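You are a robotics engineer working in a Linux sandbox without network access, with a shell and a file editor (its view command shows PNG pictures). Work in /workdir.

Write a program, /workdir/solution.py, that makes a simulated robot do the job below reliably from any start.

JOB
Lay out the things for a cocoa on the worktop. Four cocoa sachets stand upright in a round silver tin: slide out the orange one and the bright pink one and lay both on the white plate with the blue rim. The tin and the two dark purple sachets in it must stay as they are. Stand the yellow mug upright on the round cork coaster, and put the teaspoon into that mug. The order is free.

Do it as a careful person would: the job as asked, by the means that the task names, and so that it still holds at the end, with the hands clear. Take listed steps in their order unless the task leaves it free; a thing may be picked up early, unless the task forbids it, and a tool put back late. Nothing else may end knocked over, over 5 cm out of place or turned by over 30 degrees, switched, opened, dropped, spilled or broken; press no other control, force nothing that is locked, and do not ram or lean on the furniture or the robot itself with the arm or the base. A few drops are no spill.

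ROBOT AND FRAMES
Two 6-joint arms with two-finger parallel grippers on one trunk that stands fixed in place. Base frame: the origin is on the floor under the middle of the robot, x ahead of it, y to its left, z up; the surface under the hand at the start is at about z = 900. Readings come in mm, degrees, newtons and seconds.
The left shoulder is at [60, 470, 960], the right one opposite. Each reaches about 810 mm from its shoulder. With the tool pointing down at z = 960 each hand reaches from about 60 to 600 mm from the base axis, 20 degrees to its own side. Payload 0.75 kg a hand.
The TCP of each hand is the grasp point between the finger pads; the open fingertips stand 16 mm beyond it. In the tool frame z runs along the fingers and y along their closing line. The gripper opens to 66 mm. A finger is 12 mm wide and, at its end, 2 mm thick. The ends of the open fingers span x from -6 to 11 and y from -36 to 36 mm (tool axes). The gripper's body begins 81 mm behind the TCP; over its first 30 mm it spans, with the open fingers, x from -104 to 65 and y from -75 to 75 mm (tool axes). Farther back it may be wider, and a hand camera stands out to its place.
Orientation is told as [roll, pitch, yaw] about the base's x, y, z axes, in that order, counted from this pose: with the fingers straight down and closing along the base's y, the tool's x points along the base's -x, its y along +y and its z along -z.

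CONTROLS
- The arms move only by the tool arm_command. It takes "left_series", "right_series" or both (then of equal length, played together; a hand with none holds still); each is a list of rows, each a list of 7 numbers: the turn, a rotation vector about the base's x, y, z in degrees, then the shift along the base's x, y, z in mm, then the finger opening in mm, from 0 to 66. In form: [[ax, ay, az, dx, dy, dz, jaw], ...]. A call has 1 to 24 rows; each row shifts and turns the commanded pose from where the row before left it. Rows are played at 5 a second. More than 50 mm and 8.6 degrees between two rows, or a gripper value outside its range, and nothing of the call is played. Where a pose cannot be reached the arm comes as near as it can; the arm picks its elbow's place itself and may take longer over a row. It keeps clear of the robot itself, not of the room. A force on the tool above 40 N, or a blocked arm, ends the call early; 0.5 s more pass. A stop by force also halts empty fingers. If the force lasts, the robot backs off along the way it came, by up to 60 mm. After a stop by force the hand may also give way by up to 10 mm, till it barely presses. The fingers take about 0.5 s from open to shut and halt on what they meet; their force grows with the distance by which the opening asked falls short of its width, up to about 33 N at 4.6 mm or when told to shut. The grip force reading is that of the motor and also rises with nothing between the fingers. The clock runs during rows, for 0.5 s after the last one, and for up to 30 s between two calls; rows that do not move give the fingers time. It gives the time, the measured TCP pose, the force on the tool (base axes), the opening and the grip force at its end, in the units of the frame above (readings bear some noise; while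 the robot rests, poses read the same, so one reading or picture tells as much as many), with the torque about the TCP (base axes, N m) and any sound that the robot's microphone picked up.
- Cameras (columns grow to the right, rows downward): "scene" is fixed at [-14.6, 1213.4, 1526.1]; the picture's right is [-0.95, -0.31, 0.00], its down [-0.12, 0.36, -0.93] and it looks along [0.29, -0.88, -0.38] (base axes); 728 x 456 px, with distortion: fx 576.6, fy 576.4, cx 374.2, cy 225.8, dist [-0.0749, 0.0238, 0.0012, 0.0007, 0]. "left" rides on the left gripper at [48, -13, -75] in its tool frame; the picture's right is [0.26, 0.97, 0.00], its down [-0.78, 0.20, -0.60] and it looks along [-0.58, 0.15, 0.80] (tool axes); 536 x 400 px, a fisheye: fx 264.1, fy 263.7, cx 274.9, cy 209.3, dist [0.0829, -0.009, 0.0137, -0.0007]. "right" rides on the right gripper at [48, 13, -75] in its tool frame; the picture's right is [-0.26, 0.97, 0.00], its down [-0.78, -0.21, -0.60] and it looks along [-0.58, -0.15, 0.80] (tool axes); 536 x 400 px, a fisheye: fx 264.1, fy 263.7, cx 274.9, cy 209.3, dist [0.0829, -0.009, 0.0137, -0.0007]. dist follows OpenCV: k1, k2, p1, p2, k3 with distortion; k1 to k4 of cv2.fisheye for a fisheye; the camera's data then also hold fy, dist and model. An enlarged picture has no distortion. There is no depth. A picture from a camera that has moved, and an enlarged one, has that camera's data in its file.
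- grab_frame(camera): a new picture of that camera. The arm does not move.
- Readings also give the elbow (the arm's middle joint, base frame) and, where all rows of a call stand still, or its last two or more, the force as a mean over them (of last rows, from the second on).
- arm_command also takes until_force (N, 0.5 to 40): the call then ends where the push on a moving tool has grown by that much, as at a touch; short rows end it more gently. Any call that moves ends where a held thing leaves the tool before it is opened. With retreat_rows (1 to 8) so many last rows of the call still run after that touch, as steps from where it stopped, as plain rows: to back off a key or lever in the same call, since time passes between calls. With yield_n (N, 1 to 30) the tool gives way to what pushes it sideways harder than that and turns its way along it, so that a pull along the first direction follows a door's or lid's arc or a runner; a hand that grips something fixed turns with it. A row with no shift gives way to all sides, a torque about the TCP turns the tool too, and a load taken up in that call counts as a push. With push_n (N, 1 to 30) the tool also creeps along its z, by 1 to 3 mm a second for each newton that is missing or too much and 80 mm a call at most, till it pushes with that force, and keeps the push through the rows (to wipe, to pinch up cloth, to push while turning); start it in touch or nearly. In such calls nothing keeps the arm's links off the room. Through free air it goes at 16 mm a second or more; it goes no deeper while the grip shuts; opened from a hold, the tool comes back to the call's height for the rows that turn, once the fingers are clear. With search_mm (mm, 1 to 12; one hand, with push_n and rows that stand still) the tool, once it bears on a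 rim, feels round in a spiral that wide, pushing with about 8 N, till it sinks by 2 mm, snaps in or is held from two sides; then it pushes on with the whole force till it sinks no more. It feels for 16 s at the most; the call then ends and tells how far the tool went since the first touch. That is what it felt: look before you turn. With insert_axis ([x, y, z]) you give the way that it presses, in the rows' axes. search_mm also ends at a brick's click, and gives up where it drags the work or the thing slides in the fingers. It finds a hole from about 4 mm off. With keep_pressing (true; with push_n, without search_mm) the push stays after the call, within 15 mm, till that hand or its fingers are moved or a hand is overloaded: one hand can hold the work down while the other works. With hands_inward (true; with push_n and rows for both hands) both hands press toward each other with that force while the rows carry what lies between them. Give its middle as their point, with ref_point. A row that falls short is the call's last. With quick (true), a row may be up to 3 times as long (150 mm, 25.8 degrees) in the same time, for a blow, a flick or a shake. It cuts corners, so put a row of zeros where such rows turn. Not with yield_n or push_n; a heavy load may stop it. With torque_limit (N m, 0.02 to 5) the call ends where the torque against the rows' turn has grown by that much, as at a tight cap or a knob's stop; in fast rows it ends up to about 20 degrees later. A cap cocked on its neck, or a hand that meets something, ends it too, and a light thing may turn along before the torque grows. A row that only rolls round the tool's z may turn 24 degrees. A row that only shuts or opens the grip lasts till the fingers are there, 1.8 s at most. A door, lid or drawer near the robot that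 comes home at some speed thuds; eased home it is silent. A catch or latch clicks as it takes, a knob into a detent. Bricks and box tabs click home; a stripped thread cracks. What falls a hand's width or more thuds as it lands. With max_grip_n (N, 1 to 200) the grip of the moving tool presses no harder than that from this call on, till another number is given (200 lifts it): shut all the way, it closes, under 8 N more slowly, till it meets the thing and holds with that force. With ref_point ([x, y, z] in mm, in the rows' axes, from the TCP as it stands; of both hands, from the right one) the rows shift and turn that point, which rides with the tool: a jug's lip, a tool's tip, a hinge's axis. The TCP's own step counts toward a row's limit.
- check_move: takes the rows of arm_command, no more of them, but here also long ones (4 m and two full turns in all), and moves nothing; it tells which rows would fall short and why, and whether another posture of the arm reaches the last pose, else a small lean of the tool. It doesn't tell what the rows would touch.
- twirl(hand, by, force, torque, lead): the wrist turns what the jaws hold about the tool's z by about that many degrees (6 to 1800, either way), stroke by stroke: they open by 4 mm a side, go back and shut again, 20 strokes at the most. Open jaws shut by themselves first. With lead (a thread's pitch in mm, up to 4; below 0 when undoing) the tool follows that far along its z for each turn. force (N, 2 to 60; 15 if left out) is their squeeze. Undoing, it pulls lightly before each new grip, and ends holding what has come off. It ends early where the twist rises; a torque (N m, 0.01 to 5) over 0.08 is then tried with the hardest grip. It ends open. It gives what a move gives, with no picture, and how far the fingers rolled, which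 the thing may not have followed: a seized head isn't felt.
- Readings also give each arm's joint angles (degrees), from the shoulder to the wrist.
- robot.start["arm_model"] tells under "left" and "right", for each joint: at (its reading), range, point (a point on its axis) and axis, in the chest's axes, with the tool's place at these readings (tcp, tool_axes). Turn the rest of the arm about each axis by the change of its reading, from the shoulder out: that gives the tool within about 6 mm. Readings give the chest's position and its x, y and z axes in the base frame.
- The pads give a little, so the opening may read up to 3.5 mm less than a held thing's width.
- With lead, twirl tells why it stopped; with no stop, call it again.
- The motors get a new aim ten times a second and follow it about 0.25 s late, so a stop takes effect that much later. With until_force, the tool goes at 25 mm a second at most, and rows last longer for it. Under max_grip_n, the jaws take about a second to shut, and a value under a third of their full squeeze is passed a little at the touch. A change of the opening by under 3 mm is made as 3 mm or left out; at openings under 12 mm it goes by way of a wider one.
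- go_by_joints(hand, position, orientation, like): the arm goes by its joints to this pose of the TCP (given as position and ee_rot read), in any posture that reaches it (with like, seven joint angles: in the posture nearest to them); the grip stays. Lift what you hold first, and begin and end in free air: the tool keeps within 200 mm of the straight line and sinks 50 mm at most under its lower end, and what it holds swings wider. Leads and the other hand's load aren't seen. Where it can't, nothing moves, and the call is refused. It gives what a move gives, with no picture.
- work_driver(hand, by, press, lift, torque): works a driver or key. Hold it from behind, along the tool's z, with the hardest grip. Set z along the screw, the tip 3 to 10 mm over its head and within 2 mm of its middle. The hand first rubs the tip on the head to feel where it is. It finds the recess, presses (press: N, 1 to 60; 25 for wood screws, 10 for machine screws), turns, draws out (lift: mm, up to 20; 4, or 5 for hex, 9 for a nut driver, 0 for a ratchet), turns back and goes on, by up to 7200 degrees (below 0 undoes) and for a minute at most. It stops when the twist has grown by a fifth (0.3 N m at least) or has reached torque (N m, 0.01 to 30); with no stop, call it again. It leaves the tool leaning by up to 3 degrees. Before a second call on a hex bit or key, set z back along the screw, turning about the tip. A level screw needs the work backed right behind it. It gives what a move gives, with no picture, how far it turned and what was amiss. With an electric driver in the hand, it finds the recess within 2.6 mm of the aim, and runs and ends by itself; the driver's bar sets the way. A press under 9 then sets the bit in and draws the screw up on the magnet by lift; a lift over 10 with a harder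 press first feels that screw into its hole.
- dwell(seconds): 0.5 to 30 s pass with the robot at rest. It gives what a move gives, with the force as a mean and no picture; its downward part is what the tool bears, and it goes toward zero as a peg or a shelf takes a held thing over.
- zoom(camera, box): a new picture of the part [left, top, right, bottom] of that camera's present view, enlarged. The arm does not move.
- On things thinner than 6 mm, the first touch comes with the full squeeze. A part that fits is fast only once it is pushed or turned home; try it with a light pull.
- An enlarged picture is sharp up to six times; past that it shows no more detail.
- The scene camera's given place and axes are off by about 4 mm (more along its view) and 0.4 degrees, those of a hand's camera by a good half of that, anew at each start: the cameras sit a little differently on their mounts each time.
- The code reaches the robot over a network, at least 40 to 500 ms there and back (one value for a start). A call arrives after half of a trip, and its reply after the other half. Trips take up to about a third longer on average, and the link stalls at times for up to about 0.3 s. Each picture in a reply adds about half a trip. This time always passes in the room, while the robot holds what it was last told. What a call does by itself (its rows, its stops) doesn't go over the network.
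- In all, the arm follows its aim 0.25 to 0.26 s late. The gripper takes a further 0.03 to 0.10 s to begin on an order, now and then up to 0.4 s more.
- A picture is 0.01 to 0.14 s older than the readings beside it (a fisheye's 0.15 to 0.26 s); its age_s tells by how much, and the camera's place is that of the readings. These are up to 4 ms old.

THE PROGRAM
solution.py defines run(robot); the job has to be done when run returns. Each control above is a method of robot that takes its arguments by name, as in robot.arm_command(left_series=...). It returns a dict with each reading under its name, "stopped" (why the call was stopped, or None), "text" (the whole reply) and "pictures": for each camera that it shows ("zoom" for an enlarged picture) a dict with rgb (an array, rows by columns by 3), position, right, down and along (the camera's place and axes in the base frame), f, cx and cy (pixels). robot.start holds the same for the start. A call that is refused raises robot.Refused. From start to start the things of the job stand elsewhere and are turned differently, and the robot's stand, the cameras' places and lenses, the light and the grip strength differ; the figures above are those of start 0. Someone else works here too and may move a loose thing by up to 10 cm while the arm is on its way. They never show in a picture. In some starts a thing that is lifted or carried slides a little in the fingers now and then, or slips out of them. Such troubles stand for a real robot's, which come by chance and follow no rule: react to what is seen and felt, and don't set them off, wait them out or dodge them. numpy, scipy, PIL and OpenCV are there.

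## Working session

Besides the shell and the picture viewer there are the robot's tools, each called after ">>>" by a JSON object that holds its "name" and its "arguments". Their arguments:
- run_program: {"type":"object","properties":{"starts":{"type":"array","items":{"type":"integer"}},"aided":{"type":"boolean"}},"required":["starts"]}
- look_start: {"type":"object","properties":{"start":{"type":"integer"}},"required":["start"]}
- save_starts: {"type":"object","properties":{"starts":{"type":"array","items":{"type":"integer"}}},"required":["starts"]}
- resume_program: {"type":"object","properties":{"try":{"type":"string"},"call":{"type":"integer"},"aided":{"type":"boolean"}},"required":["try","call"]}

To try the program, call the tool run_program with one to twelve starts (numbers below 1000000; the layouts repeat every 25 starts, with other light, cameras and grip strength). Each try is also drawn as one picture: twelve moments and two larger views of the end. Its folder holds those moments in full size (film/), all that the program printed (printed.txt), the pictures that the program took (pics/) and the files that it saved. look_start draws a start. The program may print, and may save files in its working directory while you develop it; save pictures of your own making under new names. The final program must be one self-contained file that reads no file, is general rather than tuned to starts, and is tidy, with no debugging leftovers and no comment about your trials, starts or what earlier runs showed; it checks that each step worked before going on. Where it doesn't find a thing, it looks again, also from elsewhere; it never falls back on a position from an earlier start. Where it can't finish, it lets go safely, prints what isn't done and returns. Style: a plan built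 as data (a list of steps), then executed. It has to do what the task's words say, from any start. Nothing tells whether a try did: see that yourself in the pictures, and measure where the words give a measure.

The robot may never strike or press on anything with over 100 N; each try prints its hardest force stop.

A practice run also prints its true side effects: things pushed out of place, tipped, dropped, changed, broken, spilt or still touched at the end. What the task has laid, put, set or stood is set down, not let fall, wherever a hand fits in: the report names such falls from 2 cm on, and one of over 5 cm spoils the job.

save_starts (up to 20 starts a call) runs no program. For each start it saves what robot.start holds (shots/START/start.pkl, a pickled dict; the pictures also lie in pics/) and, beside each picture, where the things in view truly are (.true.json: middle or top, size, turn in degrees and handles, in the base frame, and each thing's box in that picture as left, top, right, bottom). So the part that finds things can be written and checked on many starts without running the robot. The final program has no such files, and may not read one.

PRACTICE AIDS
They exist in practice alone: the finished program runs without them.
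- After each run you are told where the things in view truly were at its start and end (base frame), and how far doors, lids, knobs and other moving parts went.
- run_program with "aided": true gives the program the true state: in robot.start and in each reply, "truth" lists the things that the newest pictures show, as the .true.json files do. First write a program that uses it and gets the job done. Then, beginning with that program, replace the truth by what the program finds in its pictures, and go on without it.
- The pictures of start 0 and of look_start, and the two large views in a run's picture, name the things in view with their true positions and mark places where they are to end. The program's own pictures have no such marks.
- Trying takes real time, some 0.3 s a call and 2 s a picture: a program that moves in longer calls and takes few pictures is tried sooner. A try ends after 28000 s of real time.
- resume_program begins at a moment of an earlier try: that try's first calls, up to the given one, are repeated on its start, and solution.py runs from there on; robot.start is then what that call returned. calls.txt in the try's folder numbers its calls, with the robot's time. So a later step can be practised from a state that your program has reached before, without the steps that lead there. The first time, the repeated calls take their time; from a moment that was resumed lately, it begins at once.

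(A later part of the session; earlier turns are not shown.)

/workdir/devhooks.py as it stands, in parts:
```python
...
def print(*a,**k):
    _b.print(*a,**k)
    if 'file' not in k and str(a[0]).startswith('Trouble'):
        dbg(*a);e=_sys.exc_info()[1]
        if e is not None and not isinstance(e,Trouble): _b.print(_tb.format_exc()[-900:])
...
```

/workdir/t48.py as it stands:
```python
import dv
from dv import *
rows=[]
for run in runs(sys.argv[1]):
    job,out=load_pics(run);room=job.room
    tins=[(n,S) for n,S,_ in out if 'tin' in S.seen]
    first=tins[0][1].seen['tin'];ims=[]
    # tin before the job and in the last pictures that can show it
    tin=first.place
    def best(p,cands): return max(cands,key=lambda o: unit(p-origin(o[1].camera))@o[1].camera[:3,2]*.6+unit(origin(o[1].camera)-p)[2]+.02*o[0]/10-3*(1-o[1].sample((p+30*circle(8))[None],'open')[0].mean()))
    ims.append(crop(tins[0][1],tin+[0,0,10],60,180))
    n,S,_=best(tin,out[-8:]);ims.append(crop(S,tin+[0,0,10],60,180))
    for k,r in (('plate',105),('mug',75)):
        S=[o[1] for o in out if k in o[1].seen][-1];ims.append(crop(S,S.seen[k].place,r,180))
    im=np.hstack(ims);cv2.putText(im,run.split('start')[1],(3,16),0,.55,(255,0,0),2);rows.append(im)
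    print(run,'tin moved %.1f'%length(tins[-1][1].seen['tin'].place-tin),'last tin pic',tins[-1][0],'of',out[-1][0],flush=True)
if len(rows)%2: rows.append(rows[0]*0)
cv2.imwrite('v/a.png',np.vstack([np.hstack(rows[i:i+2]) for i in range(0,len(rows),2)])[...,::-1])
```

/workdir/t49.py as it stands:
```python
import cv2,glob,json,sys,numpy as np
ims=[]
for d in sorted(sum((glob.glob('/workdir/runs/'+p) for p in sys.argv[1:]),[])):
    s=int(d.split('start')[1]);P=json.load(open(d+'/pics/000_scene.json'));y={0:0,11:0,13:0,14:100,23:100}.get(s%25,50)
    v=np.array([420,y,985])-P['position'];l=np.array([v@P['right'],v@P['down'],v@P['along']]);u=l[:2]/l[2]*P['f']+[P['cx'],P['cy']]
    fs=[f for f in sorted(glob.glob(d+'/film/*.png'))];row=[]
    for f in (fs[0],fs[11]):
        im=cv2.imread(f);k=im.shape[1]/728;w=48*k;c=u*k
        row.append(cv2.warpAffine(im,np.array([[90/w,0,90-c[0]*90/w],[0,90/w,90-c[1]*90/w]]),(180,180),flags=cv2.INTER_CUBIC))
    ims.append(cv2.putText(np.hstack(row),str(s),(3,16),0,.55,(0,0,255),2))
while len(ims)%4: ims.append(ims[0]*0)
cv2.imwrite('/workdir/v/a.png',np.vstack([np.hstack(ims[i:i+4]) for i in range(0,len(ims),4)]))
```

View /workdir/v/a.png

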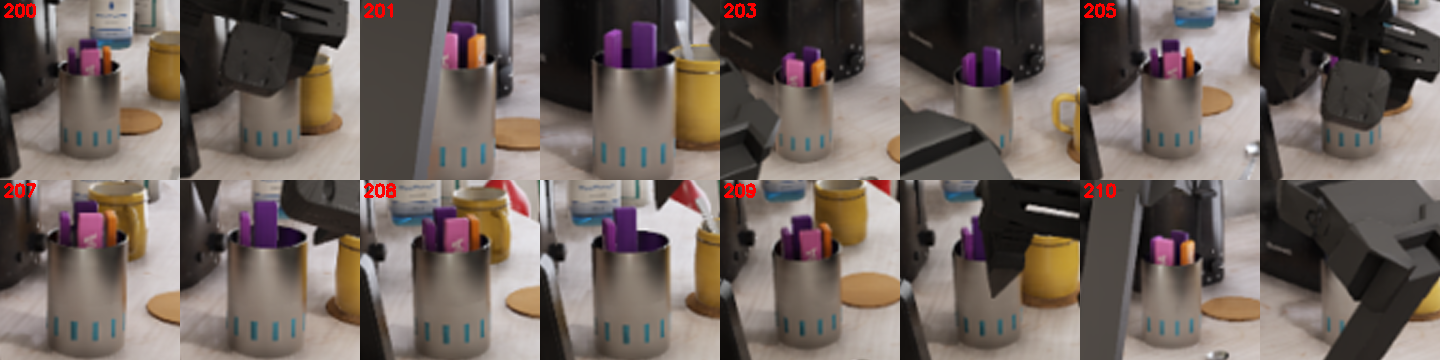

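>>> {"name": "run_program", "arguments": {"starts": [211,212,213,214,215,216,217,218]}}

```text
start 211: the program ran to its end; ended at 277 s after 145 calls; force stops 0; side effects: none; picture: runs/018_start211/film.png
truly, at the start (base frame, mm): cocoa sachet middle [399.0, -9.0, 971.0], turned -67.0 degrees; side plate middle [359.0, 259.0, 910.0], turned 71.0 degrees; cocoa sachet middle [411.0, 21.0, 974.0], turned -157.0 degrees; mug middle [326.0, -288.0, 944.0], turned 2.0 degrees; cork coaster middle [351.0, -140.0, 902.0], turned 0.0 degrees; teaspoon middle [336.0, 52.0, 904.0], turned 74.0 degrees; mini oven heat dial middle [551.0, 452.0, 1095.0], turned to 0.0 degrees (shut 0.0, open 240.0); cocoa sachet middle [429.0, -21.0, 974.0], turned 23.0 degrees; mini oven timer middle [551.0, 452.0, 975.0], turned to 0.0 degrees (shut 0.0, open 210.0); cocoa sachet middle [441.0, 9.0, 971.0], turned 113.0 degrees; sachet tin middle [420.0, 0.0, 957.0], turned 0.0 degrees; toaster browning dial middle [537.0, -190.0, 938.0], turned to 100.0 degrees (shut 0.0, open 250.0); mini oven door middle [561.0, 656.0, 1062.0], turned to 0.0 degrees (shut 0.0, open 86.0); toaster cancel button middle [540.0, -130.0, 938.0], slid to -0.0 (shut 0.0, open 2.0); toaster lever middle [646.0, -160.0, 1026.0], slid to -0.0 (shut 0.0, open 76.0); air fryer timer middle [561.0, 188.0, 1188.0], turned to 0.0 degrees (shut 0.0, open 210.0)
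truly, at the end (base frame, mm): cocoa sachet middle [348.0, 263.0, 914.0], turned -17.0 degrees; side plate middle [359.0, 259.0, 910.0], turned 71.0 degrees; cocoa sachet middle [377.0, 255.0, 917.0], turned 164.0 degrees; mug middle [372.0, -138.0, 949.0], turned 18.0 degrees; cork coaster middle [353.0, -140.0, 902.0], turned -1.0 degrees; teaspoon middle [363.0, -144.0, 965.0], turned 171.0 degrees; mini oven heat dial middle [551.0, 452.0, 1095.0], turned to 0.0 degrees (shut 0.0, open 240.0); lid middle [548.0, -465.0, 1101.0], turned -160.0 degrees; mouthwash bottle middle [548.0, -465.0, 1006.0], turned -160.0 degrees; mini oven timer middle [551.0, 452.0, 975.0], turned to 0.0 degrees (shut 0.0, open 210.0); air fryer timer middle [561.0, 188.0, 1188.0], turned to 0.0 degrees (shut 0.0, open 210.0); air fryer heat dial middle [627.0, 245.0, 1198.0], turned to 0.0 degrees (shut 0.0, open 240.0); mini oven door middle [561.0, 656.0, 1062.0], turned to 0.0 degrees (shut 0.0, open 86.0); air fryer basket middle [572.0, 200.0, 990.0], slid to 0.0 (shut 0.0, open 200.0); toaster browning dial middle [537.0, -190.0, 938.0], turned to 100.0 degrees (shut 0.0, open 250.0); toaster cancel button middle [540.0, -130.0, 938.0], slid to -0.0 (shut 0.0, open 2.0)
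truly, parts that move: mini oven heat dial turns from 0 (shut) to 240 (open) degrees: 0 at the start, 0 to 0 on the way, 0 at the end; mini oven timer turns from 0 (shut) to 210 (open) degrees: 0 at the start, 0 to 0 on the way, 0 at the end; toaster browning dial turns from 0 (shut) to 250 (open) degrees: 100 at the start, 100 to 100 on the way, 100 at the end; mini oven door turns from 0 (shut) to 86 (open) degrees: 0 at the start, 0 to 0 on the way, 0 at the end; toaster cancel button slides from 0 (shut) to 2 (open) mm: -0 at the start, -0 to -0 on the way, -0 at the end; toaster lever slides from 0 (shut) to 76 (open) mm: -0 at the start, -0 to -0 on the way, -0 at the end; air fryer timer turns from 0 (shut) to 210 (open) degrees: 0 at the start, 0 to 0 on the way, 0 at the end; air fryer heat dial turns from 0 (shut) to 240 (open) degrees: 0 at the start, 0 to 0 on the way, 0 at the end
All done.

start 212: the program ran to its end; ended at 332 s after 140 calls; force stops 1, the hardest at 40 N; side effects: none; picture: runs/018_start212/film.png
truly, at the start (base frame, mm): cocoa sachet middle [399.0, 41.0, 971.0], turned -67.0 degrees; side plate middle [387.0, 389.0, 910.0], turned -101.0 degrees; cocoa sachet middle [411.0, 71.0, 974.0], turned -157.0 degrees; mug middle [321.0, -225.0, 944.0], turned 20.0 degrees; cork coaster middle [422.0, -85.0, 902.0], turned -44.0 degrees; teaspoon middle [366.0, 163.0, 904.0], turned -139.0 degrees; second spray bottle trigger middle [490.0, -506.0, 1125.0], turned to -0.0 degrees (shut 0.0, open 20.0); lid middle [548.0, -415.0, 1101.0], turned -160.0 degrees; cocoa sachet middle [429.0, 29.0, 974.0], turned 23.0 degrees; cocoa sachet middle [441.0, 59.0, 971.0], turned 113.0 degrees; sachet tin middle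 [420.0, 50.0, 957.0], turned 0.0 degrees; spray bottle middle [525.0, -515.0, 1035.0], turned -15.0 degrees; mouthwash bottle middle [548.0, -415.0, 1006.0], turned -160.0 degrees; air fryer timer middle [561.0, 238.0, 1188.0], turned to 0.0 degrees (shut 0.0, open 210.0); air fryer basket middle [572.0, 250.0, 990.0], slid to 0.0 (shut 0.0, open 200.0); air fryer heat dial middle [627.0, 295.0, 1198.0], turned to 0.0 degrees (shut 0.0, open 240.0)
truly, at the end (base frame, mm): cocoa sachet middle [366.0, 405.0, 917.0], turned -29.0 degrees; side plate middle [388.0, 391.0, 910.0], turned -99.0 degrees; cocoa sachet middle [402.0, 382.0, 916.0], turned 136.0 degrees; mug middle [438.0, -83.0, 949.0], turned 1.0 degrees; cork coaster middle [422.0, -85.0, 902.0], turned -44.0 degrees; teaspoon middle [428.0, -84.0, 965.0], turned -173.0 degrees; second spray bottle trigger middle [490.0, -506.0, 1125.0], turned to -0.0 degrees (shut 0.0, open 20.0); lid middle [548.0, -415.0, 1101.0], turned -160.0 degrees; mini oven heat dial middle [551.0, 502.0, 1095.0], turned to 0.0 degrees (shut 0.0, open 240.0); spray bottle middle [525.0, -515.0, 1035.0], turned -15.0 degrees; mouthwash bottle middle [548.0, -415.0, 1006.0], turned -160.0 degrees; air fryer timer middle [561.0, 238.0, 1188.0], turned to 0.0 degrees (shut 0.0, open 210.0); mini oven timer middle [551.0, 502.0, 975.0], turned to 0.0 degrees (shut 0.0, open 210.0); air fryer heat dial middle [627.0, 295.0, 1198.0], turned to 0.0 degrees (shut 0.0, open 240.0); air fryer basket middle [572.0, 250.0, 990.0], slid to 0.0 (shut 0.0, open 200.0); mini oven door middle [561.0, 706.0, 1062.0], turned to 0.0 degrees (shut 0.0, open 86.0)
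truly, parts that move: second spray bottle trigger turns from 0 (shut) to 20 (open) degrees: -0 at the start, -0 to -0 on the way, -0 at the end; air fryer timer turns from 0 (shut) to 210 (open) degrees: 0 at the start, 0 to 0 on the way, 0 at the end; air fryer basket slides from 0 (shut) to 200 (open) mm: 0 at the start, 0 to 0 on the way, 0 at the end; air fryer heat dial turns from 0 (shut) to 240 (open) degrees: 0 at the start, 0 to 0 on the way, 0 at the end; mini oven heat dial turns from 0 (shut) to 240 (open) degrees: 0 at the start, 0 to 0 on the way, 0 at the end; mini oven timer turns from 0 (shut) to 210 (open) degrees: 0 at the start, 0 to 0 on the way, 0 at the end; mini oven door turns from 0 (shut) to 86 (open) degrees: 0 at the start, 0 to 0 on the way, 0 at the end; toaster browning dial turns from 0 (shut) to 250 (open) degrees: 100 at the start, 100 to 100 on the way, 100 at the end
All done.

start 213: the program ran to its end; ended at 285 s after 120 calls; force stops 0; side effects: none; picture: runs/018_start213/film.png
truly, at the start (base frame, mm): cocoa sachet middle [399.0, -9.0, 971.0], turned -67.0 degrees; side plate middle [364.0, 283.0, 910.0], turned 23.0 degrees; cocoa sachet middle [411.0, 21.0, 974.0], turned -157.0 degrees; mug middle [451.0, -292.0, 944.0], turned 125.0 degrees; cork coaster middle [453.0, -127.0, 902.0], turned -156.0 degrees; teaspoon middle [281.0, 10.0, 904.0], turned -84.0 degrees; mini oven heat dial middle [551.0, 452.0, 1095.0], turned to 0.0 degrees (shut 0.0, open 240.0); cocoa sachet middle [429.0, -21.0, 974.0], turned 23.0 degrees; mini oven timer middle [551.0, 452.0, 975.0], turned to 0.0 degrees (shut 0.0, open 210.0); cocoa sachet middle [441.0, 9.0, 971.0], turned 113.0 degrees;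 sachet tin middle [420.0, 0.0, 957.0], turned 0.0 degrees; mini oven door middle [561.0, 656.0, 1062.0], turned to 0.0 degrees (shut 0.0, open 86.0); toaster browning dial middle [537.0, -190.0, 938.0], turned to 100.0 degrees (shut 0.0, open 250.0); toaster cancel button middle [540.0, -130.0, 938.0], slid to -0.0 (shut 0.0, open 2.0); lid middle [548.0, -465.0, 1101.0], turned -160.0 degrees; air fryer timer middle [561.0, 188.0, 1188.0], turned to 0.0 degrees (shut 0.0, open 210.0)
truly, at the end (base frame, mm): cocoa sachet middle [354.0, 289.0, 914.0], turned -31.0 degrees; side plate middle [364.0, 283.0, 910.0], turned 23.0 degrees; cocoa sachet middle [378.0, 274.0, 916.0], turned 149.0 degrees; mug middle [437.0, -114.0, 949.0], turned 144.0 degrees; cork coaster middle [453.0, -127.0, 902.0], turned -156.0 degrees; teaspoon middle [442.0, -123.0, 964.0], turned -15.0 degrees; second spray bottle trigger middle [490.0, -556.0, 1125.0], turned to -0.0 degrees (shut 0.0, open 20.0); lid middle [548.0, -465.0, 1101.0], turned -160.0 degrees; mouthwash bottle middle [548.0, -465.0, 1006.0], turned -160.0 degrees; mini oven timer middle [551.0, 452.0, 975.0], turned to 0.0 degrees (shut 0.0, open 210.0); spray bottle middle [525.0, -565.0, 1035.0], turned -15.0 degrees; air fryer timer middle [561.0, 188.0, 1188.0], turned to 0.0 degrees (shut 0.0, open 210.0); air fryer heat dial middle [627.0, 245.0, 1198.0], turned to 0.0 degrees (shut 0.0, open 240.0); mini oven door middle [561.0, 656.0, 1062.0], turned to 0.0 degrees (shut 0.0, open 86.0); air fryer basket middle [572.0, 200.0, 990.0], slid to 0.0 (shut 0.0, open 200.0); toaster browning dial middle [537.0, -190.0, 938.0], turned to 100.0 degrees (shut 0.0, open 250.0)
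truly, parts that move: mini oven heat dial turns from 0 (shut) to 240 (open) degrees: 0 at the start, 0 to 0 on the way, 0 at the end; mini oven timer turns from 0 (shut) to 210 (open) degrees: 0 at the start, 0 to 0 on the way, 0 at the end; mini oven door turns from 0 (shut) to 86 (open) degrees: 0 at the start, 0 to 0 on the way, 0 at the end; toaster browning dial turns from 0 (shut) to 250 (open) degrees: 100 at the start, 100 to 100 on the way, 100 at the end; toaster cancel button slides from 0 (shut) to 2 (open) mm: -0 at the start, -0 to -0 on the way, -0 at the end; air fryer timer turns from 0 (shut) to 210 (open) degrees: 0 at the start, 0 to 0 on the way, 0 at the end; air fryer heat dial turns from 0 (shut) to 240 (open) degrees: 0 at the start, 0 to 0 on the way, 0 at the end; toaster lever slides from 0 (shut) to 76 (open) mm: -0 at the start, -0 to -0 on the way, -0 at the end
All done.

start 214: the program ran to its end; ended at 323 s after 140 calls; force stops 0; side effects: none; picture: runs/018_start214/film.png
truly, at the start (base frame, mm): cocoa sachet middle [399.0, 91.0, 971.0], turned -67.0 degrees; side plate middle [394.0, 352.0, 910.0], turned -170.0 degrees; cocoa sachet middle [411.0, 121.0, 974.0], turned -157.0 degrees; mug middle [352.0, -216.0, 944.0], turned -130.0 degrees; cork coaster middle [314.0, -36.0, 902.0], turned -46.0 degrees; teaspoon middle [422.0, 195.0, 904.0], turned 7.0 degrees; second spray bottle trigger middle [490.0, -456.0, 1125.0], turned to -0.0 degrees (shut 0.0, open 20.0); cocoa sachet middle [429.0, 79.0, 974.0], turned 23.0 degrees; cocoa sachet middle [441.0, 109.0, 971.0], turned 113.0 degrees; lid middle [548.0, -365.0, 1101.0], turned -160.0 degrees; spray bottle middle [525.0, -465.0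, 1035.0], turned -15.0 degrees; sachet tin middle [420.0, 100.0, 957.0], turned 0.0 degrees; mouthwash bottle middle [548.0, -365.0, 1006.0], turned -160.0 degrees; air fryer timer middle [561.0, 288.0, 1188.0], turned to 0.0 degrees (shut 0.0, open 210.0); air fryer basket middle [572.0, 300.0, 990.0], slid to 0.0 (shut 0.0, open 200.0); air fryer heat dial middle [627.0, 345.0, 1198.0], turned to 0.0 degrees (shut 0.0, open 240.0)
truly, at the end (base frame, mm): cocoa sachet middle [373.0, 370.0, 917.0], turned -28.0 degrees; side plate middle [395.0, 356.0, 910.0], turned -167.0 degrees; cocoa sachet middle [408.0, 342.0, 917.0], turned 138.0 degrees; mug middle [293.0, -41.0, 949.0], turned -170.0 degrees; cork coaster middle [314.0, -36.0, 902.0], turned -46.0 degrees; teaspoon middle [309.0, -45.0, 965.0], turned 87.0 degrees; second spray bottle trigger middle [490.0, -456.0, 1125.0], turned to -0.0 degrees (shut 0.0, open 20.0); lid middle [548.0, -365.0, 1101.0], turned -160.0 degrees; spray bottle middle [525.0, -465.0, 1035.0], turned -15.0 degrees; air fryer timer middle [561.0, 288.0, 1188.0], turned to 0.0 degrees (shut 0.0, open 210.0); mini oven heat dial middle [551.0, 552.0, 1095.0], turned to 0.0 degrees (shut 0.0, open 240.0); mouthwash bottle middle [548.0, -365.0, 1006.0], turned -160.0 degrees; air fryer heat dial middle [627.0, 345.0, 1198.0], turned to 0.0 degrees (shut 0.0, open 240.0); air fryer basket middle [572.0, 300.0, 990.0], slid to 0.0 (shut 0.0, open 200.0); mini oven timer middle [551.0, 552.0, 975.0], turned to 0.0 degrees (shut 0.0, open 210.0); cocoa sachet middle [441.0, 109.0, 971.0], turned 113.0 degrees
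truly, parts that move: second spray bottle trigger turns from 0 (shut) to 20 (open) degrees: -0 at the start, -0 to -0 on the way, -0 at the end; air fryer timer turns from 0 (shut) to 210 (open) degrees: 0 at the start, 0 to 0 on the way, 0 at the end; air fryer basket slides from 0 (shut) to 200 (open) mm: 0 at the start, 0 to 0 on the way, 0 at the end; air fryer heat dial turns from 0 (shut) to 240 (open) degrees: 0 at the start, 0 to 0 on the way, 0 at the end; mini oven heat dial turns from 0 (shut) to 240 (open) degrees: 0 at the start, 0 to 0 on the way, 0 at the end; mini oven timer turns from 0 (shut) to 210 (open) degrees: 0 at the start, 0 to 0 on the way, 0 at the end; toaster browning dial turns from 0 (shut) to 250 (open) degrees: 100 at the start, 100 to 100 on the way, 100 at the end; toaster cancel button slides from 0 (shut) to 2 (open) mm: -0 at the start, -0 to -0 on the way, -0 at the end
Trouble: the spoon seems to have been moved.
All done.

start 215: the program ran to its end; ended at 283 s after 144 calls; force stops 0; side effects: none; picture: runs/018_start215/film.png
truly, at the start (base frame, mm): cocoa sachet middle [399.0, 41.0, 971.0], turned -67.0 degrees; side plate middle [344.0, 314.0, 910.0], turned -78.0 degrees; cocoa sachet middle [411.0, 71.0, 974.0], turned -157.0 degrees; mug middle [484.0, -220.0, 944.0], turned -92.0 degrees; cork coaster middle [346.0, -135.0, 902.0], turned 160.0 degrees; teaspoon middle [318.0, 46.0, 904.0], turned 91.0 degrees; cocoa sachet middle [429.0, 29.0, 974.0], turned 23.0 degrees; cocoa sachet middle [441.0, 59.0, 971.0], turned 113.0 degrees; sachet tin middle [420.0, 50.0, 957.0], turned 0.0 degrees; air fryer timer middle [561.0, 238.0, 1188.0], turned to 0.0 degrees (shut 0.0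, open 210.0); toaster browning dial middle [537.0, -140.0, 938.0], turned to 100.0 degrees (shut 0.0, open 250.0); toaster cancel button middle [540.0, -80.0, 938.0], slid to -0.0 (shut 0.0, open 2.0); air fryer basket middle [572.0, 250.0, 990.0], slid to 0.0 (shut 0.0, open 200.0); toaster lever middle [646.0, -110.0, 1026.0], slid to -0.0 (shut 0.0, open 76.0); air fryer heat dial middle [627.0, 295.0, 1198.0], turned to 0.0 degrees (shut 0.0, open 240.0); lid middle [548.0, -415.0, 1101.0], turned -160.0 degrees
truly, at the end (base frame, mm): cocoa sachet middle [331.0, 316.0, 915.0], turned -8.0 degrees; side plate middle [345.0, 317.0, 910.0], turned -72.0 degrees; cocoa sachet middle [364.0, 312.0, 917.0], turned 170.0 degrees; mug middle [348.0, -151.0, 949.0], turned -80.0 degrees; cork coaster middle [346.0, -135.0, 902.0], turned 160.0 degrees; teaspoon middle [353.0, -135.0, 965.0], turned -177.0 degrees; second spray bottle trigger middle [490.0, -506.0, 1125.0], turned to -0.0 degrees (shut 0.0, open 20.0); lid middle [548.0, -415.0, 1101.0], turned -160.0 degrees; mini oven heat dial middle [551.0, 502.0, 1095.0], turned to 0.0 degrees (shut 0.0, open 240.0); spray bottle middle [525.0, -515.0, 1035.0], turned -15.0 degrees; mouthwash bottle middle [548.0, -415.0, 1006.0], turned -160.0 degrees; air fryer timer middle [561.0, 238.0, 1188.0], turned to 0.0 degrees (shut 0.0, open 210.0); mini oven timer middle [551.0, 502.0, 975.0], turned to 0.0 degrees (shut 0.0, open 210.0); air fryer heat dial middle [627.0, 295.0, 1198.0], turned to 0.0 degrees (shut 0.0, open 240.0); air fryer basket middle [572.0, 250.0, 990.0], slid to 0.0 (shut 0.0, open 200.0); mini oven door middle [561.0, 706.0, 1062.0], turned to 0.0 degrees (shut 0.0, open 86.0)
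truly, parts that move: air fryer timer turns from 0 (shut) to 210 (open) degrees: 0 at the start, 0 to 0 on the way, 0 at the end; toaster browning dial turns from 0 (shut) to 250 (open) degrees: 100 at the start, 100 to 100 on the way, 100 at the end; toaster cancel button slides from 0 (shut) to 2 (open) mm: -0 at the start, -0 to -0 on the way, -0 at the end; air fryer basket slides from 0 (shut) to 200 (open) mm: 0 at the start, 0 to 0 on the way, 0 at the end; toaster lever slides from 0 (shut) to 76 (open) mm: -0 at the start, -0 to -0 on the way, -0 at the end; air fryer heat dial turns from 0 (shut) to 240 (open) degrees: 0 at the start, 0 to 0 on the way, 0 at the end; mini oven heat dial turns from 0 (shut) to 240 (open) degrees: 0 at the start, 0 to 0 on the way, 0 at the end; mini oven timer turns from 0 (shut) to 210 (open) degrees: 0 at the start, 0 to 0 on the way, 0 at the end
All done.

start 216: the program ran to its end; ended at 299 s after 140 calls; force stops 0; side effects: none; picture: runs/018_start216/film.png
truly, at the start (base frame, mm): cocoa sachet middle [399.0, 41.0, 971.0], turned -67.0 degrees; side plate middle [369.0, 313.0, 910.0], turned 158.0 degrees; cocoa sachet middle [411.0, 71.0, 974.0], turned -157.0 degrees; mug middle [462.0, -229.0, 944.0], turned 90.0 degrees; cork coaster middle [358.0, -94.0, 902.0], turned -16.0 degrees; teaspoon middle [307.0, 73.0, 904.0], turned 90.0 degrees; mini oven heat dial middle [551.0, 502.0, 1095.0], turned to 0.0 degrees (shut 0.0, open 240.0); cocoa sachet middle [429.0, 29.0, 974.0], turned 23.0 degrees; mini oven timer middle [551.0, 502.0, 975.0], turned to 0.0 degrees (shut 0.0, open 210.0); sachet tin middle [420.0, 50.0, 957.0], turned 0.0 degrees; cocoa sachet middle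 [441.0, 59.0, 971.0], turned 113.0 degrees; air fryer timer middle [561.0, 238.0, 1188.0], turned to 0.0 degrees (shut 0.0, open 210.0); mini oven door middle [562.0, 706.0, 1062.0], turned to 0.0 degrees (shut 0.0, open 86.0); toaster browning dial middle [536.0, -140.0, 938.0], turned to 100.0 degrees (shut 0.0, open 250.0); air fryer heat dial middle [627.0, 295.0, 1198.0], turned to 0.0 degrees (shut 0.0, open 240.0); toaster cancel button middle [540.0, -80.0, 938.0], slid to -0.0 (shut 0.0, open 2.0)
truly, at the end (base frame, mm): cocoa sachet middle [351.0, 321.0, 915.0], turned -14.0 degrees; side plate middle [370.0, 311.0, 910.0], turned 158.0 degrees; cocoa sachet middle [389.0, 306.0, 917.0], turned 165.0 degrees; mug middle [354.0, -78.0, 949.0], turned 113.0 degrees; cork coaster middle [358.0, -94.0, 902.0], turned -16.0 degrees; teaspoon middle [368.0, -93.0, 965.0], turned -167.0 degrees; second spray bottle trigger middle [489.0, -506.0, 1125.0], turned to -0.0 degrees (shut 0.0, open 20.0); lid middle [548.0, -415.0, 1101.0], turned -160.0 degrees; mini oven heat dial middle [551.0, 502.0, 1095.0], turned to 0.0 degrees (shut 0.0, open 240.0); spray bottle middle [525.0, -515.0, 1035.0], turned -15.0 degrees; mouthwash bottle middle [548.0, -415.0, 1006.0], turned -160.0 degrees; air fryer timer middle [561.0, 238.0, 1188.0], turned to 0.0 degrees (shut 0.0, open 210.0); mini oven timer middle [551.0, 502.0, 975.0], turned to 0.0 degrees (shut 0.0, open 210.0); air fryer heat dial middle [627.0, 295.0, 1198.0], turned to 0.0 degrees (shut 0.0, open 240.0); air fryer basket middle [572.0, 250.0, 990.0], slid to 0.0 (shut 0.0, open 200.0); mini oven door middle [562.0, 706.0, 1062.0], turned to 0.0 degrees (shut 0.0, open 86.0)
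truly, parts that move: mini oven heat dial turns from 0 (shut) to 240 (open) degrees: 0 at the start, 0 to 0 on the way, 0 at the end; mini oven timer turns from 0 (shut) to 210 (open) degrees: 0 at the start, 0 to 0 on the way, 0 at the end; air fryer timer turns from 0 (shut) to 210 (open) degrees: 0 at the start, 0 to 0 on the way, 0 at the end; mini oven door turns from 0 (shut) to 86 (open) degrees: 0 at the start, 0 to 0 on the way, 0 at the end; toaster browning dial turns from 0 (shut) to 250 (open) degrees: 100 at the start, 100 to 100 on the way, 100 at the end; air fryer heat dial turns from 0 (shut) to 240 (open) degrees: 0 at the start, 0 to 0 on the way, 0 at the end; toaster cancel button slides from 0 (shut) to 2 (open) mm: -0 at the start, -0 to -0 on the way, -0 at the end; air fryer basket slides from 0 (shut) to 200 (open) mm: 0 at the start, 0 to 0 on the way, 0 at the end
All done.

start 217: the program ran to its end; ended at 250 s after 118 calls; force stops 0; side effects: none; picture: runs/018_start217/film.png
truly, at the start (base frame, mm): cocoa sachet middle [399.0, 41.0, 971.0], turned -67.0 degrees; side plate middle [365.0, 305.0, 910.0], turned -92.0 degrees; cocoa sachet middle [411.0, 71.0, 974.0], turned -157.0 degrees; mug middle [375.0, -248.0, 944.0], turned -90.0 degrees; cork coaster middle [471.0, -80.0, 902.0], turned -169.0 degrees; teaspoon middle [301.0, 28.0, 904.0], turned 90.0 degrees; mini oven heat dial middle [551.0, 502.0, 1095.0], turned to 0.0 degrees (shut 0.0, open 240.0); cocoa sachet middle [429.0, 29.0, 974.0], turned 23.0 degrees; mini oven timer middle [551.0, 502.0, 975.0], turned to 0.0 degrees (shut 0.0, open 210.0); sachet tin middle [420.0, 50.0, 957.0], turned 0.0 degrees; cocoa sachet middle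 [441.0, 59.0, 971.0], turned 113.0 degrees; air fryer timer middle [561.0, 238.0, 1188.0], turned to 0.0 degrees (shut 0.0, open 210.0); toaster browning dial middle [536.0, -140.0, 938.0], turned to 100.0 degrees (shut 0.0, open 250.0); mini oven door middle [562.0, 706.0, 1062.0], turned to 0.0 degrees (shut 0.0, open 86.0); air fryer heat dial middle [627.0, 295.0, 1198.0], turned to 0.0 degrees (shut 0.0, open 240.0); toaster cancel button middle [540.0, -80.0, 938.0], slid to -0.0 (shut 0.0, open 2.0)
truly, at the end (base frame, mm): cocoa sachet middle [351.0, 314.0, 915.0], turned -13.0 degrees; side plate middle [365.0, 305.0, 910.0], turned -92.0 degrees; cocoa sachet middle [384.0, 300.0, 917.0], turned 165.0 degrees; mug middle [488.0, -90.0, 949.0], turned -30.0 degrees; cork coaster middle [471.0, -80.0, 902.0], turned -169.0 degrees; teaspoon middle [481.0, -83.0, 965.0], turned 175.0 degrees; second spray bottle trigger middle [489.0, -506.0, 1125.0], turned to -0.0 degrees (shut 0.0, open 20.0); lid middle [548.0, -415.0, 1101.0], turned -160.0 degrees; spray bottle middle [525.0, -515.0, 1035.0], turned -15.0 degrees; mouthwash bottle middle [548.0, -415.0, 1006.0], turned -160.0 degrees; air fryer timer middle [561.0, 238.0, 1188.0], turned to 0.0 degrees (shut 0.0, open 210.0); air fryer heat dial middle [627.0, 295.0, 1198.0], turned to 0.0 degrees (shut 0.0, open 240.0); air fryer basket middle [572.0, 250.0, 990.0], slid to 0.0 (shut 0.0, open 200.0); mini oven door middle [562.0, 706.0, 1062.0], turned to 0.0 degrees (shut 0.0, open 86.0); toaster browning dial middle [536.0, -140.0, 938.0], turned to 100.0 degrees (shut 0.0, open 250.0); cocoa sachet middle [441.0, 59.0, 971.0], turned 113.0 degrees
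truly, parts that move: mini oven heat dial turns from 0 (shut) to 240 (open) degrees: 0 at the start, 0 to 0 on the way, 0 at the end; mini oven timer turns from 0 (shut) to 210 (open) degrees: 0 at the start, 0 to 0 on the way, 0 at the end; air fryer timer turns from 0 (shut) to 210 (open) degrees: 0 at the start, 0 to 0 on the way, 0 at the end; toaster browning dial turns from 0 (shut) to 250 (open) degrees: 100 at the start, 100 to 100 on the way, 100 at the end; mini oven door turns from 0 (shut) to 86 (open) degrees: 0 at the start, 0 to 0 on the way, 0 at the end; air fryer heat dial turns from 0 (shut) to 240 (open) degrees: 0 at the start, 0 to 0 on the way, 0 at the end; toaster cancel button slides from 0 (shut) to 2 (open) mm: -0 at the start, -0 to -0 on the way, -0 at the end; air fryer basket slides from 0 (shut) to 200 (open) mm: 0 at the start, 0 to 0 on the way, 0 at the end
All done.

start 218: the program ran to its end; ended at 277 s after 129 calls; force stops 0; side effects: none; picture: runs/018_start218/film.png
truly, at the start (base frame, mm): cocoa sachet middle [399.0, 41.0, 971.0], turned -67.0 degrees; side plate middle [344.0, 290.0, 910.0], turned 178.0 degrees; cocoa sachet middle [411.0, 71.0, 974.0], turned -157.0 degrees; mug middle [373.0, -268.0, 944.0], turned 8.0 degrees; cork coaster middle [340.0, -77.0, 902.0], turned 180.0 degrees; teaspoon middle [319.0, 150.0, 904.0], turned 174.0 degrees; cocoa sachet middle [429.0, 29.0, 974.0], turned 23.0 degrees; cocoa sachet middle [441.0, 59.0, 971.0], turned 113.0 degrees; sachet tin middle [420.0, 50.0, 957.0], turned 0.0 degrees; air fryer timer middle [561.0, 238.0, 1188.0], turned to 0.0 degrees (shut 0.0, open 210.0); toaster browning dial middle [536.0, -140.0, 938.0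], turned to 100.0 degrees (shut 0.0, open 250.0); toaster cancel button middle [540.0, -80.0, 938.0], slid to -0.0 (shut 0.0, open 2.0); air fryer basket middle [572.0, 250.0, 990.0], slid to 0.0 (shut 0.0, open 200.0); lid middle [548.0, -415.0, 1101.0], turned -160.0 degrees; air fryer heat dial middle [627.0, 295.0, 1198.0], turned to 0.0 degrees (shut 0.0, open 240.0); toaster lever middle [646.0, -110.0, 1026.0], slid to -0.0 (shut 0.0, open 76.0)
truly, at the end (base frame, mm): cocoa sachet middle [332.0, 296.0, 915.0], turned -15.0 degrees; side plate middle [344.0, 290.0, 910.0], turned 178.0 degrees; cocoa sachet middle [363.0, 285.0, 917.0], turned 166.0 degrees; mug middle [355.0, -74.0, 949.0], turned 10.0 degrees; cork coaster middle [340.0, -77.0, 902.0], turned 180.0 degrees; teaspoon middle [345.0, -81.0, 965.0], turned 142.0 degrees; second spray bottle trigger middle [489.0, -506.0, 1125.0], turned to -0.0 degrees (shut 0.0, open 20.0); lid middle [548.0, -415.0, 1101.0], turned -160.0 degrees; mini oven heat dial middle [551.0, 502.0, 1095.0], turned to 0.0 degrees (shut 0.0, open 240.0); spray bottle middle [525.0, -515.0, 1035.0], turned -15.0 degrees; mouthwash bottle middle [548.0, -415.0, 1006.0], turned -160.0 degrees; air fryer timer middle [561.0, 238.0, 1188.0], turned to 0.0 degrees (shut 0.0, open 210.0); air fryer heat dial middle [627.0, 295.0, 1198.0], turned to 0.0 degrees (shut 0.0, open 240.0); air fryer basket middle [572.0, 250.0, 990.0], slid to 0.0 (shut 0.0, open 200.0); mini oven door middle [562.0, 706.0, 1062.0], turned to 0.0 degrees (shut 0.0, open 86.0); toaster browning dial middle [536.0, -140.0, 938.0], turned to 100.0 degrees (shut 0.0, open 250.0)
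truly, parts that move: air fryer timer turns from 0 (shut) to 210 (open) degrees: 0 at the start, 0 to 0 on the way, 0 at the end; toaster browning dial turns from 0 (shut) to 250 (open) degrees: 100 at the start, 100 to 100 on the way, 100 at the end; toaster cancel button slides from 0 (shut) to 2 (open) mm: -0 at the start, -0 to -0 on the way, -0 at the end; air fryer basket slides from 0 (shut) to 200 (open) mm: 0 at the start, 0 to 0 on the way, 0 at the end; air fryer heat dial turns from 0 (shut) to 240 (open) degrees: 0 at the start, 0 to 0 on the way, 0 at the end; toaster lever slides from 0 (shut) to 76 (open) mm: -0 at the start, -0 to -0 on the way, -0 at the end; mini oven heat dial turns from 0 (shut) to 240 (open) degrees: 0 at the start, 0 to 0 on the way, 0 at the end; mini oven timer turns from 0 (shut) to 210 (open) degrees: 0 at the start, 0 to 0 on the way, 0 at the end
All done.
```

```bash
cd /workdir; python3 t48.py '018*'; cp v/a.png v/b.png; python3 t49.py '018*'; python3 -c "
import cv2,numpy as np
cv2.imwrite('v/a.png',np.vstack([cv2.imread('v/b.png'),cv2.imread('v/a.png')]))"; grep -v -E 'arm_command$|grab_frame$' runs/018_start212/calls.txt; grep -c . runs/018_start212/calls.txt
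```

```text
018_start211 tin moved 0.0 last tin pic 168 of 175
018_start212 tin moved 0.0 last tin pic 61 of 171
018_start213 tin moved 0.0 last tin pic 59 of 147
018_start214 tin moved 0.0 last tin pic 62 of 171
018_start215 tin moved 0.0 last tin pic 164 of 173
018_start216 tin moved 0.0 last tin pic 162 of 171
018_start217 tin moved 0.0 last tin pic 53 of 145
018_start218 tin moved 0.0 last tin pic 153 of 158
1 1.5 s go_by_joints
3 7.3 s go_by_joints
115 273.7 s go_by_joints
140
```

View /workdir/v/a.png

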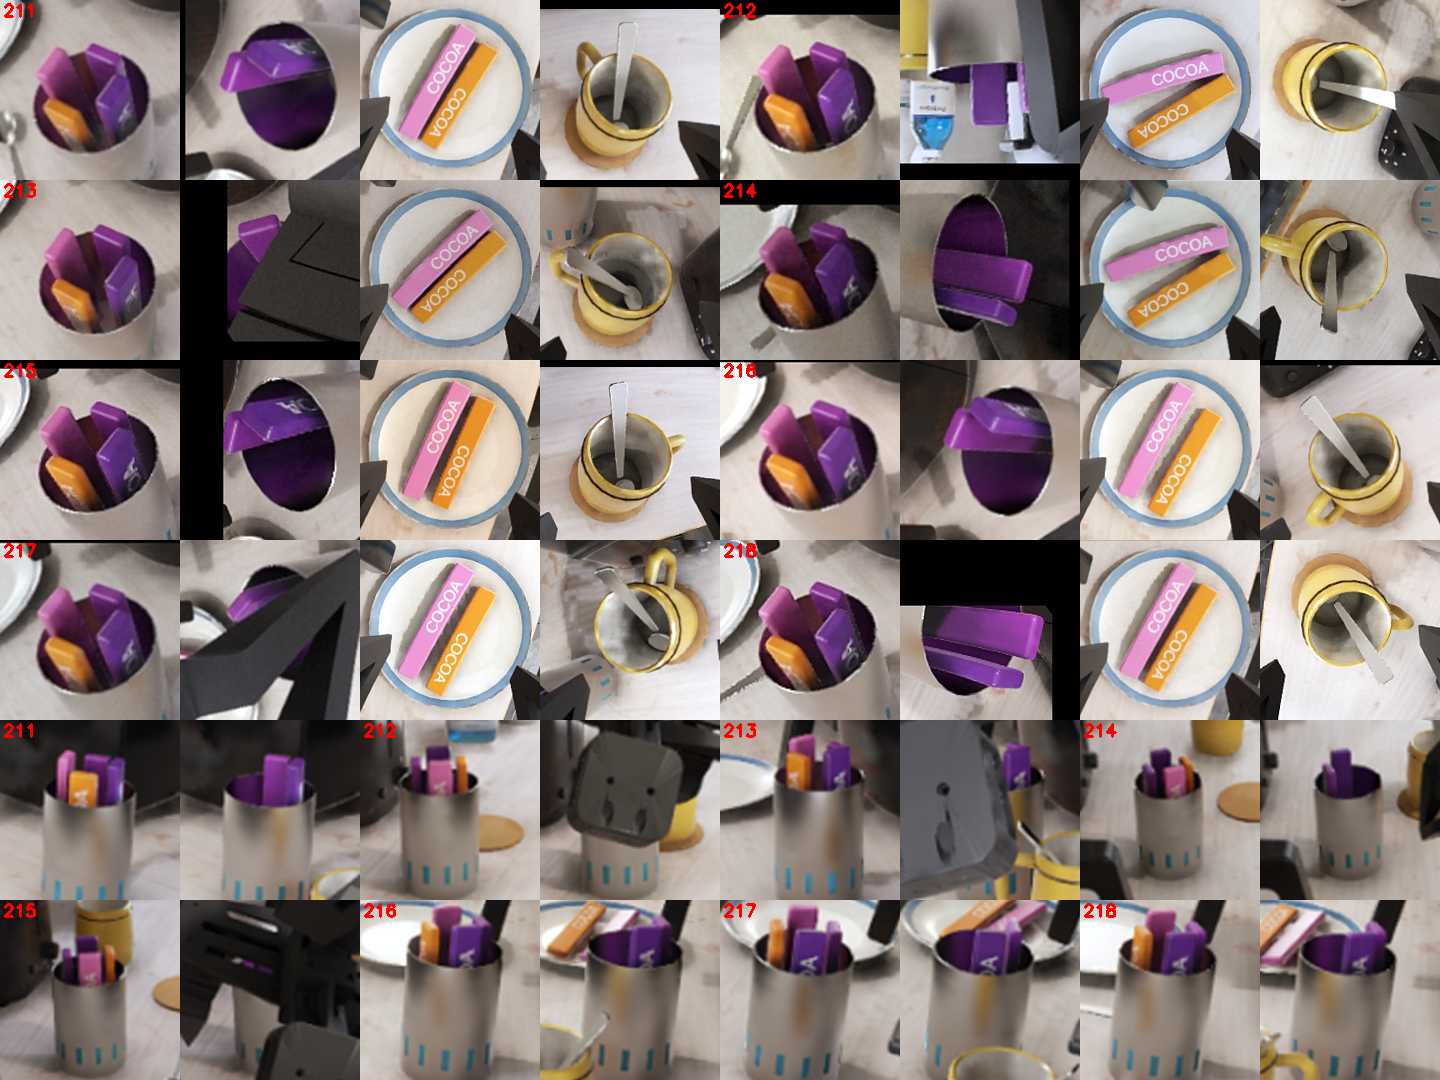

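```bash
cd /workdir; sed -n 100,122p runs/018_start212/calls.txt; ls runs/018_start212/film runs/018_start212/pics | grep -v json | tr '\n' ' '
```

```text
100 244.5 s arm_command
101 247.0 s arm_command
102 249.5 s arm_command
103 252.4 s arm_command
104 252.8 s grab_frame
105 257.8 s arm_command
106 258.2 s grab_frame
107 261.8 s arm_command
108 263.9 s arm_command
109 265.1 s arm_command
110 265.5 s grab_frame
111 267.7 s arm_command
112 269.4 s arm_command
113 270.5 s arm_command
114 272.6 s arm_command
115 273.7 s go_by_joints
116 279.7 s arm_command
117 281.4 s arm_command
118 282.7 s arm_command
119 284.0 s arm_command
120 284.4 s grab_frame
121 287.2 s arm_command
122 288.5 s arm_command
runs/018_start212/film: 00_0s.png 01_25s.png 02_45s.png 03_63s.png 04_81s.png 05_114s.png 06_139s.png 07_169s.png 08_201s.png 09_241s.png 10_287s.png 11_332s.png  runs/018_start212/pics: 000_left.png 000_right.png 000_scene.png 006_right.png 010_right.png 012_right.png 018_left.png 022_left.png 025_left.png 028_left.png 032_left.png 041_left.png 050_left.png 052_left.png 056_left.png 061_left.png 073_left.png 080_left.png 085_right.png 088_right.png 091_right.png 096_right.png 099_right.png 106_right.png 110_left.png 114_left.png 118_left.png 131_left.png 134_left.png 138_left.png 149_left.png 161_right.png 163_right.png 165_right.png 169_left.png 171_left.png 
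```

```bash
cd /workdir; cmp solution.py final_017.py && cat > solution.py <<'EOF'
def run(robot):
    s=robot.start
    print(s.get('stopped'))
    for k,v in s.items():
        if k.startswith('left_'): print(k,v)
    print([l for l in s['text'].split('\n') if l and not l.startswith(('left_','right_','chest'))])
    print([(t['name'],t['centre'],t['tilt']) for t in s.get('truth') or [] if 'tilt' in t and t['name'] in('teaspoon','sachet tin','side plate')])
EOF
```

```text
(no output)
```

>>> {"name": "resume_program", "arguments": {"try": "018_start212", "call": 114, "aided": true}}

```text
start 212: the program ran to its end; ended at 273 s after 0 calls; force stops 1, the hardest at 40 N; side effects: tea spoon is still touched; picture: runs/019_start212/film.png
truly, at the start (base frame, mm): cocoa sachet middle [399.0, 41.0, 971.0], turned -67.0 degrees; side plate middle [387.0, 389.0, 910.0], turned -101.0 degrees; cocoa sachet middle [411.0, 71.0, 974.0], turned -157.0 degrees; mug middle [321.0, -225.0, 944.0], turned 20.0 degrees; cork coaster middle [422.0, -85.0, 902.0], turned -44.0 degrees; teaspoon middle [366.0, 163.0, 904.0], turned -139.0 degrees; second spray bottle trigger middle [490.0, -506.0, 1125.0], turned to -0.0 degrees (shut 0.0, open 20.0); lid middle [548.0, -415.0, 1101.0], turned -160.0 degrees; cocoa sachet middle [429.0, 29.0, 974.0], turned 23.0 degrees; cocoa sachet middle [441.0, 59.0, 971.0], turned 113.0 degrees; sachet tin middle [420.0, 50.0, 957.0], turned 0.0 degrees; spray bottle middle [525.0, -515.0, 1035.0], turned -15.0 degrees; mouthwash bottle middle [548.0, -415.0, 1006.0], turned -160.0 degrees; air fryer timer middle [561.0, 238.0, 1188.0], turned to 0.0 degrees (shut 0.0, open 210.0); air fryer basket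 middle [572.0, 250.0, 990.0], slid to 0.0 (shut 0.0, open 200.0); air fryer heat dial middle [627.0, 295.0, 1198.0], turned to 0.0 degrees (shut 0.0, open 240.0)
truly, at the end (base frame, mm): cocoa sachet middle [366.0, 405.0, 917.0], turned -29.0 degrees; side plate middle [388.0, 391.0, 910.0], turned -99.0 degrees; cocoa sachet middle [402.0, 382.0, 916.0], turned 136.0 degrees; mug middle [437.0, -83.0, 949.0], turned 1.0 degrees; cork coaster middle [422.0, -85.0, 902.0], turned -44.0 degrees; teaspoon middle [314.0, 159.0, 935.0], turned -88.0 degrees; sachet tin middle [420.0, 50.0, 957.0], turned 0.0 degrees; cocoa sachet middle [441.0, 59.0, 971.0], turned 113.0 degrees; cocoa sachet middle [429.0, 29.0, 974.0], turned 23.0 degrees; second spray bottle trigger middle [490.0, -506.0, 1125.0], turned to -0.0 degrees (shut 0.0, open 20.0); lid middle [548.0, -415.0, 1101.0], turned -160.0 degrees; air fryer basket middle [572.0, 250.0, 990.0], slid to 0.0 (shut 0.0, open 200.0); spray bottle middle [525.0, -515.0, 1035.0], turned -15.0 degrees; mouthwash bottle middle [548.0, -415.0, 1006.0], turned -160.0 degrees; plate cupboard drawer middle [491.0, 13.0, 771.0], slid to 0.0 (shut 0.0, open 376.0); air fryer timer middle [561.0, 238.0, 1188.0], turned to 0.0 degrees (shut 0.0, open 210.0)
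truly, parts that move: second spray bottle trigger turns from 0 (shut) to 20 (open) degrees: -0 at the start, -0 to -0 on the way, -0 at the end; air fryer timer turns from 0 (shut) to 210 (open) degrees: 0 at the start, 0 to 0 on the way, 0 at the end; air fryer basket slides from 0 (shut) to 200 (open) mm: 0 at the start, 0 to 0 on the way, 0 at the end; air fryer heat dial turns from 0 (shut) to 240 (open) degrees: 0 at the start, 0 to 0 on the way, 0 at the end; mini oven heat dial turns from 0 (shut) to 240 (open) degrees: 0 at the start, 0 to 0 on the way, 0 at the end; mini oven timer turns from 0 (shut) to 210 (open) degrees: 0 at the start, 0 to 0 on the way, 0 at the end; mini oven door turns from 0 (shut) to 86 (open) degrees: 0 at the start, 0 to 0 on the way, 0 at the end; toaster browning dial turns from 0 (shut) to 250 (open) degrees: 100 at the start, 100 to 100 on the way, 100 at the end
None
left_position [312.6, 204.3, 947.0]
left_ee_rot [-1.5, -14.7, -90.4]
left_contact_force [0.2, -0.3, -9.8]
left_torque [-0.29, -0.24, 0.09]
left_opening 12.3
left_gripper_force 32.5
left_joint angles [39.8, 0.3, 0.0, 113.2, 14.3, 59.0, -57.4]
left_elbow [106.8, 431.0, 1259.9]
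['time: 272.6', "left joints allow a turn about the tool's z of: [110.0, -230.0]", 'stops so far: 1, the hardest at 40 N']
[('side plate', [388.0, 391.0, 910.0], 0), ('teaspoon', [314.0, 159.0, 935.0], 1), ('sachet tin', [420.0, 50.0, 957.0], 0)]
```

```bash
cd /workdir; cp final_017.py solution.py; wc -l solution.py
```

```text
1759 solution.py
```

```bash
cd /workdir; cat > probe.py <<'EOF'
def run(robot):
    s=robot.start
    print(s.get('stopped'))
    for k,v in s.items():
        if k.startswith('left_'): print(k,v)
    print([l for l in s['text'].split('\n') if l and not l.startswith(('left_','right_','chest'))])
EOF
cp probe.py solution.py
```

```text
(no output)
```

>>> {"name": "resume_program", "arguments": {"try": "018_start212", "call": 112}}

```text
start 212: the program ran to its end; ended at 270 s after 0 calls; force stops 0; side effects: none; picture: runs/020_start212/film.png
truly, at the start (base frame, mm): cocoa sachet middle [399.0, 41.0, 971.0], turned -67.0 degrees; side plate middle [387.0, 389.0, 910.0], turned -101.0 degrees; cocoa sachet middle [411.0, 71.0, 974.0], turned -157.0 degrees; mug middle [321.0, -225.0, 944.0], turned 20.0 degrees; cork coaster middle [422.0, -85.0, 902.0], turned -44.0 degrees; teaspoon middle [366.0, 163.0, 904.0], turned -139.0 degrees; second spray bottle trigger middle [490.0, -506.0, 1125.0], turned to -0.0 degrees (shut 0.0, open 20.0); lid middle [548.0, -415.0, 1101.0], turned -160.0 degrees; cocoa sachet middle [429.0, 29.0, 974.0], turned 23.0 degrees; cocoa sachet middle [441.0, 59.0, 971.0], turned 113.0 degrees; sachet tin middle [420.0, 50.0, 957.0], turned 0.0 degrees; spray bottle middle [525.0, -515.0, 1035.0], turned -15.0 degrees; mouthwash bottle middle [548.0, -415.0, 1006.0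], turned -160.0 degrees; air fryer timer middle [561.0, 238.0, 1188.0], turned to 0.0 degrees (shut 0.0, open 210.0); air fryer basket middle [572.0, 250.0, 990.0], slid to 0.0 (shut 0.0, open 200.0); air fryer heat dial middle [627.0, 295.0, 1198.0], turned to 0.0 degrees (shut 0.0, open 240.0)
truly, at the end (base frame, mm): cocoa sachet middle [366.0, 405.0, 917.0], turned -29.0 degrees; side plate middle [388.0, 391.0, 910.0], turned -99.0 degrees; cocoa sachet middle [402.0, 382.0, 916.0], turned 136.0 degrees; mug middle [437.0, -83.0, 949.0], turned 1.0 degrees; cork coaster middle [422.0, -85.0, 902.0], turned -44.0 degrees; teaspoon middle [313.0, 157.0, 904.0], turned -90.0 degrees; sachet tin middle [420.0, 50.0, 957.0], turned 0.0 degrees; cocoa sachet middle [441.0, 59.0, 971.0], turned 113.0 degrees; cocoa sachet middle [429.0, 29.0, 974.0], turned 23.0 degrees; second spray bottle trigger middle [490.0, -506.0, 1125.0], turned to -0.0 degrees (shut 0.0, open 20.0); lid middle [548.0, -415.0, 1101.0], turned -160.0 degrees; air fryer basket middle [572.0, 250.0, 990.0], slid to 0.0 (shut 0.0, open 200.0); spray bottle middle [525.0, -515.0, 1035.0], turned -15.0 degrees; plate cupboard drawer middle [491.0, 13.0, 771.0], slid to 0.0 (shut 0.0, open 376.0); mouthwash bottle middle [548.0, -415.0, 1006.0], turned -160.0 degrees; toaster cancel button middle [540.0, -80.0, 938.0], slid to -0.0 (shut 0.0, open 2.0)
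truly, parts that move: second spray bottle trigger turns from 0 (shut) to 20 (open) degrees: -0 at the start, -0 to -0 on the way, -0 at the end; air fryer timer turns from 0 (shut) to 210 (open) degrees: 0 at the start, 0 to 0 on the way, 0 at the end; air fryer basket slides from 0 (shut) to 200 (open) mm: 0 at the start, 0 to 0 on the way, 0 at the end; air fryer heat dial turns from 0 (shut) to 240 (open) degrees: 0 at the start, 0 to 0 on the way, 0 at the end; mini oven heat dial turns from 0 (shut) to 240 (open) degrees: 0 at the start, 0 to 0 on the way, 0 at the end; mini oven timer turns from 0 (shut) to 210 (open) degrees: 0 at the start, 0 to 0 on the way, 0 at the end; mini oven door turns from 0 (shut) to 86 (open) degrees: 0 at the start, 0 to 0 on the way, 0 at the end; toaster browning dial turns from 0 (shut) to 250 (open) degrees: 100 at the start, 100 to 100 on the way, 100 at the end
None
left_position [313.8, 202.0, 915.9]
left_ee_rot [-0.9, -15.3, -90.7]
left_contact_force [2.4, 3.9, 22.3]
left_torque [0.57, 0.69, -0.26]
left_opening 26.7
left_gripper_force 1.9
left_joint angles [39.9, 2.9, 0.0, 116.6, 15.6, 52.4, -59.6]
left_elbow [116.8, 422.0, 1256.9]
['time: 269.4', "left joints allow a turn about the tool's z of: [110.0, -230.0]"]
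```

```bash
cd /workdir; cp final_017.py solution.py; wc -l solution.py
```

```text
1759 solution.py
```

```bash
cd /workdir; cmp solution.py final_017.py && echo same
```

```text
same
```

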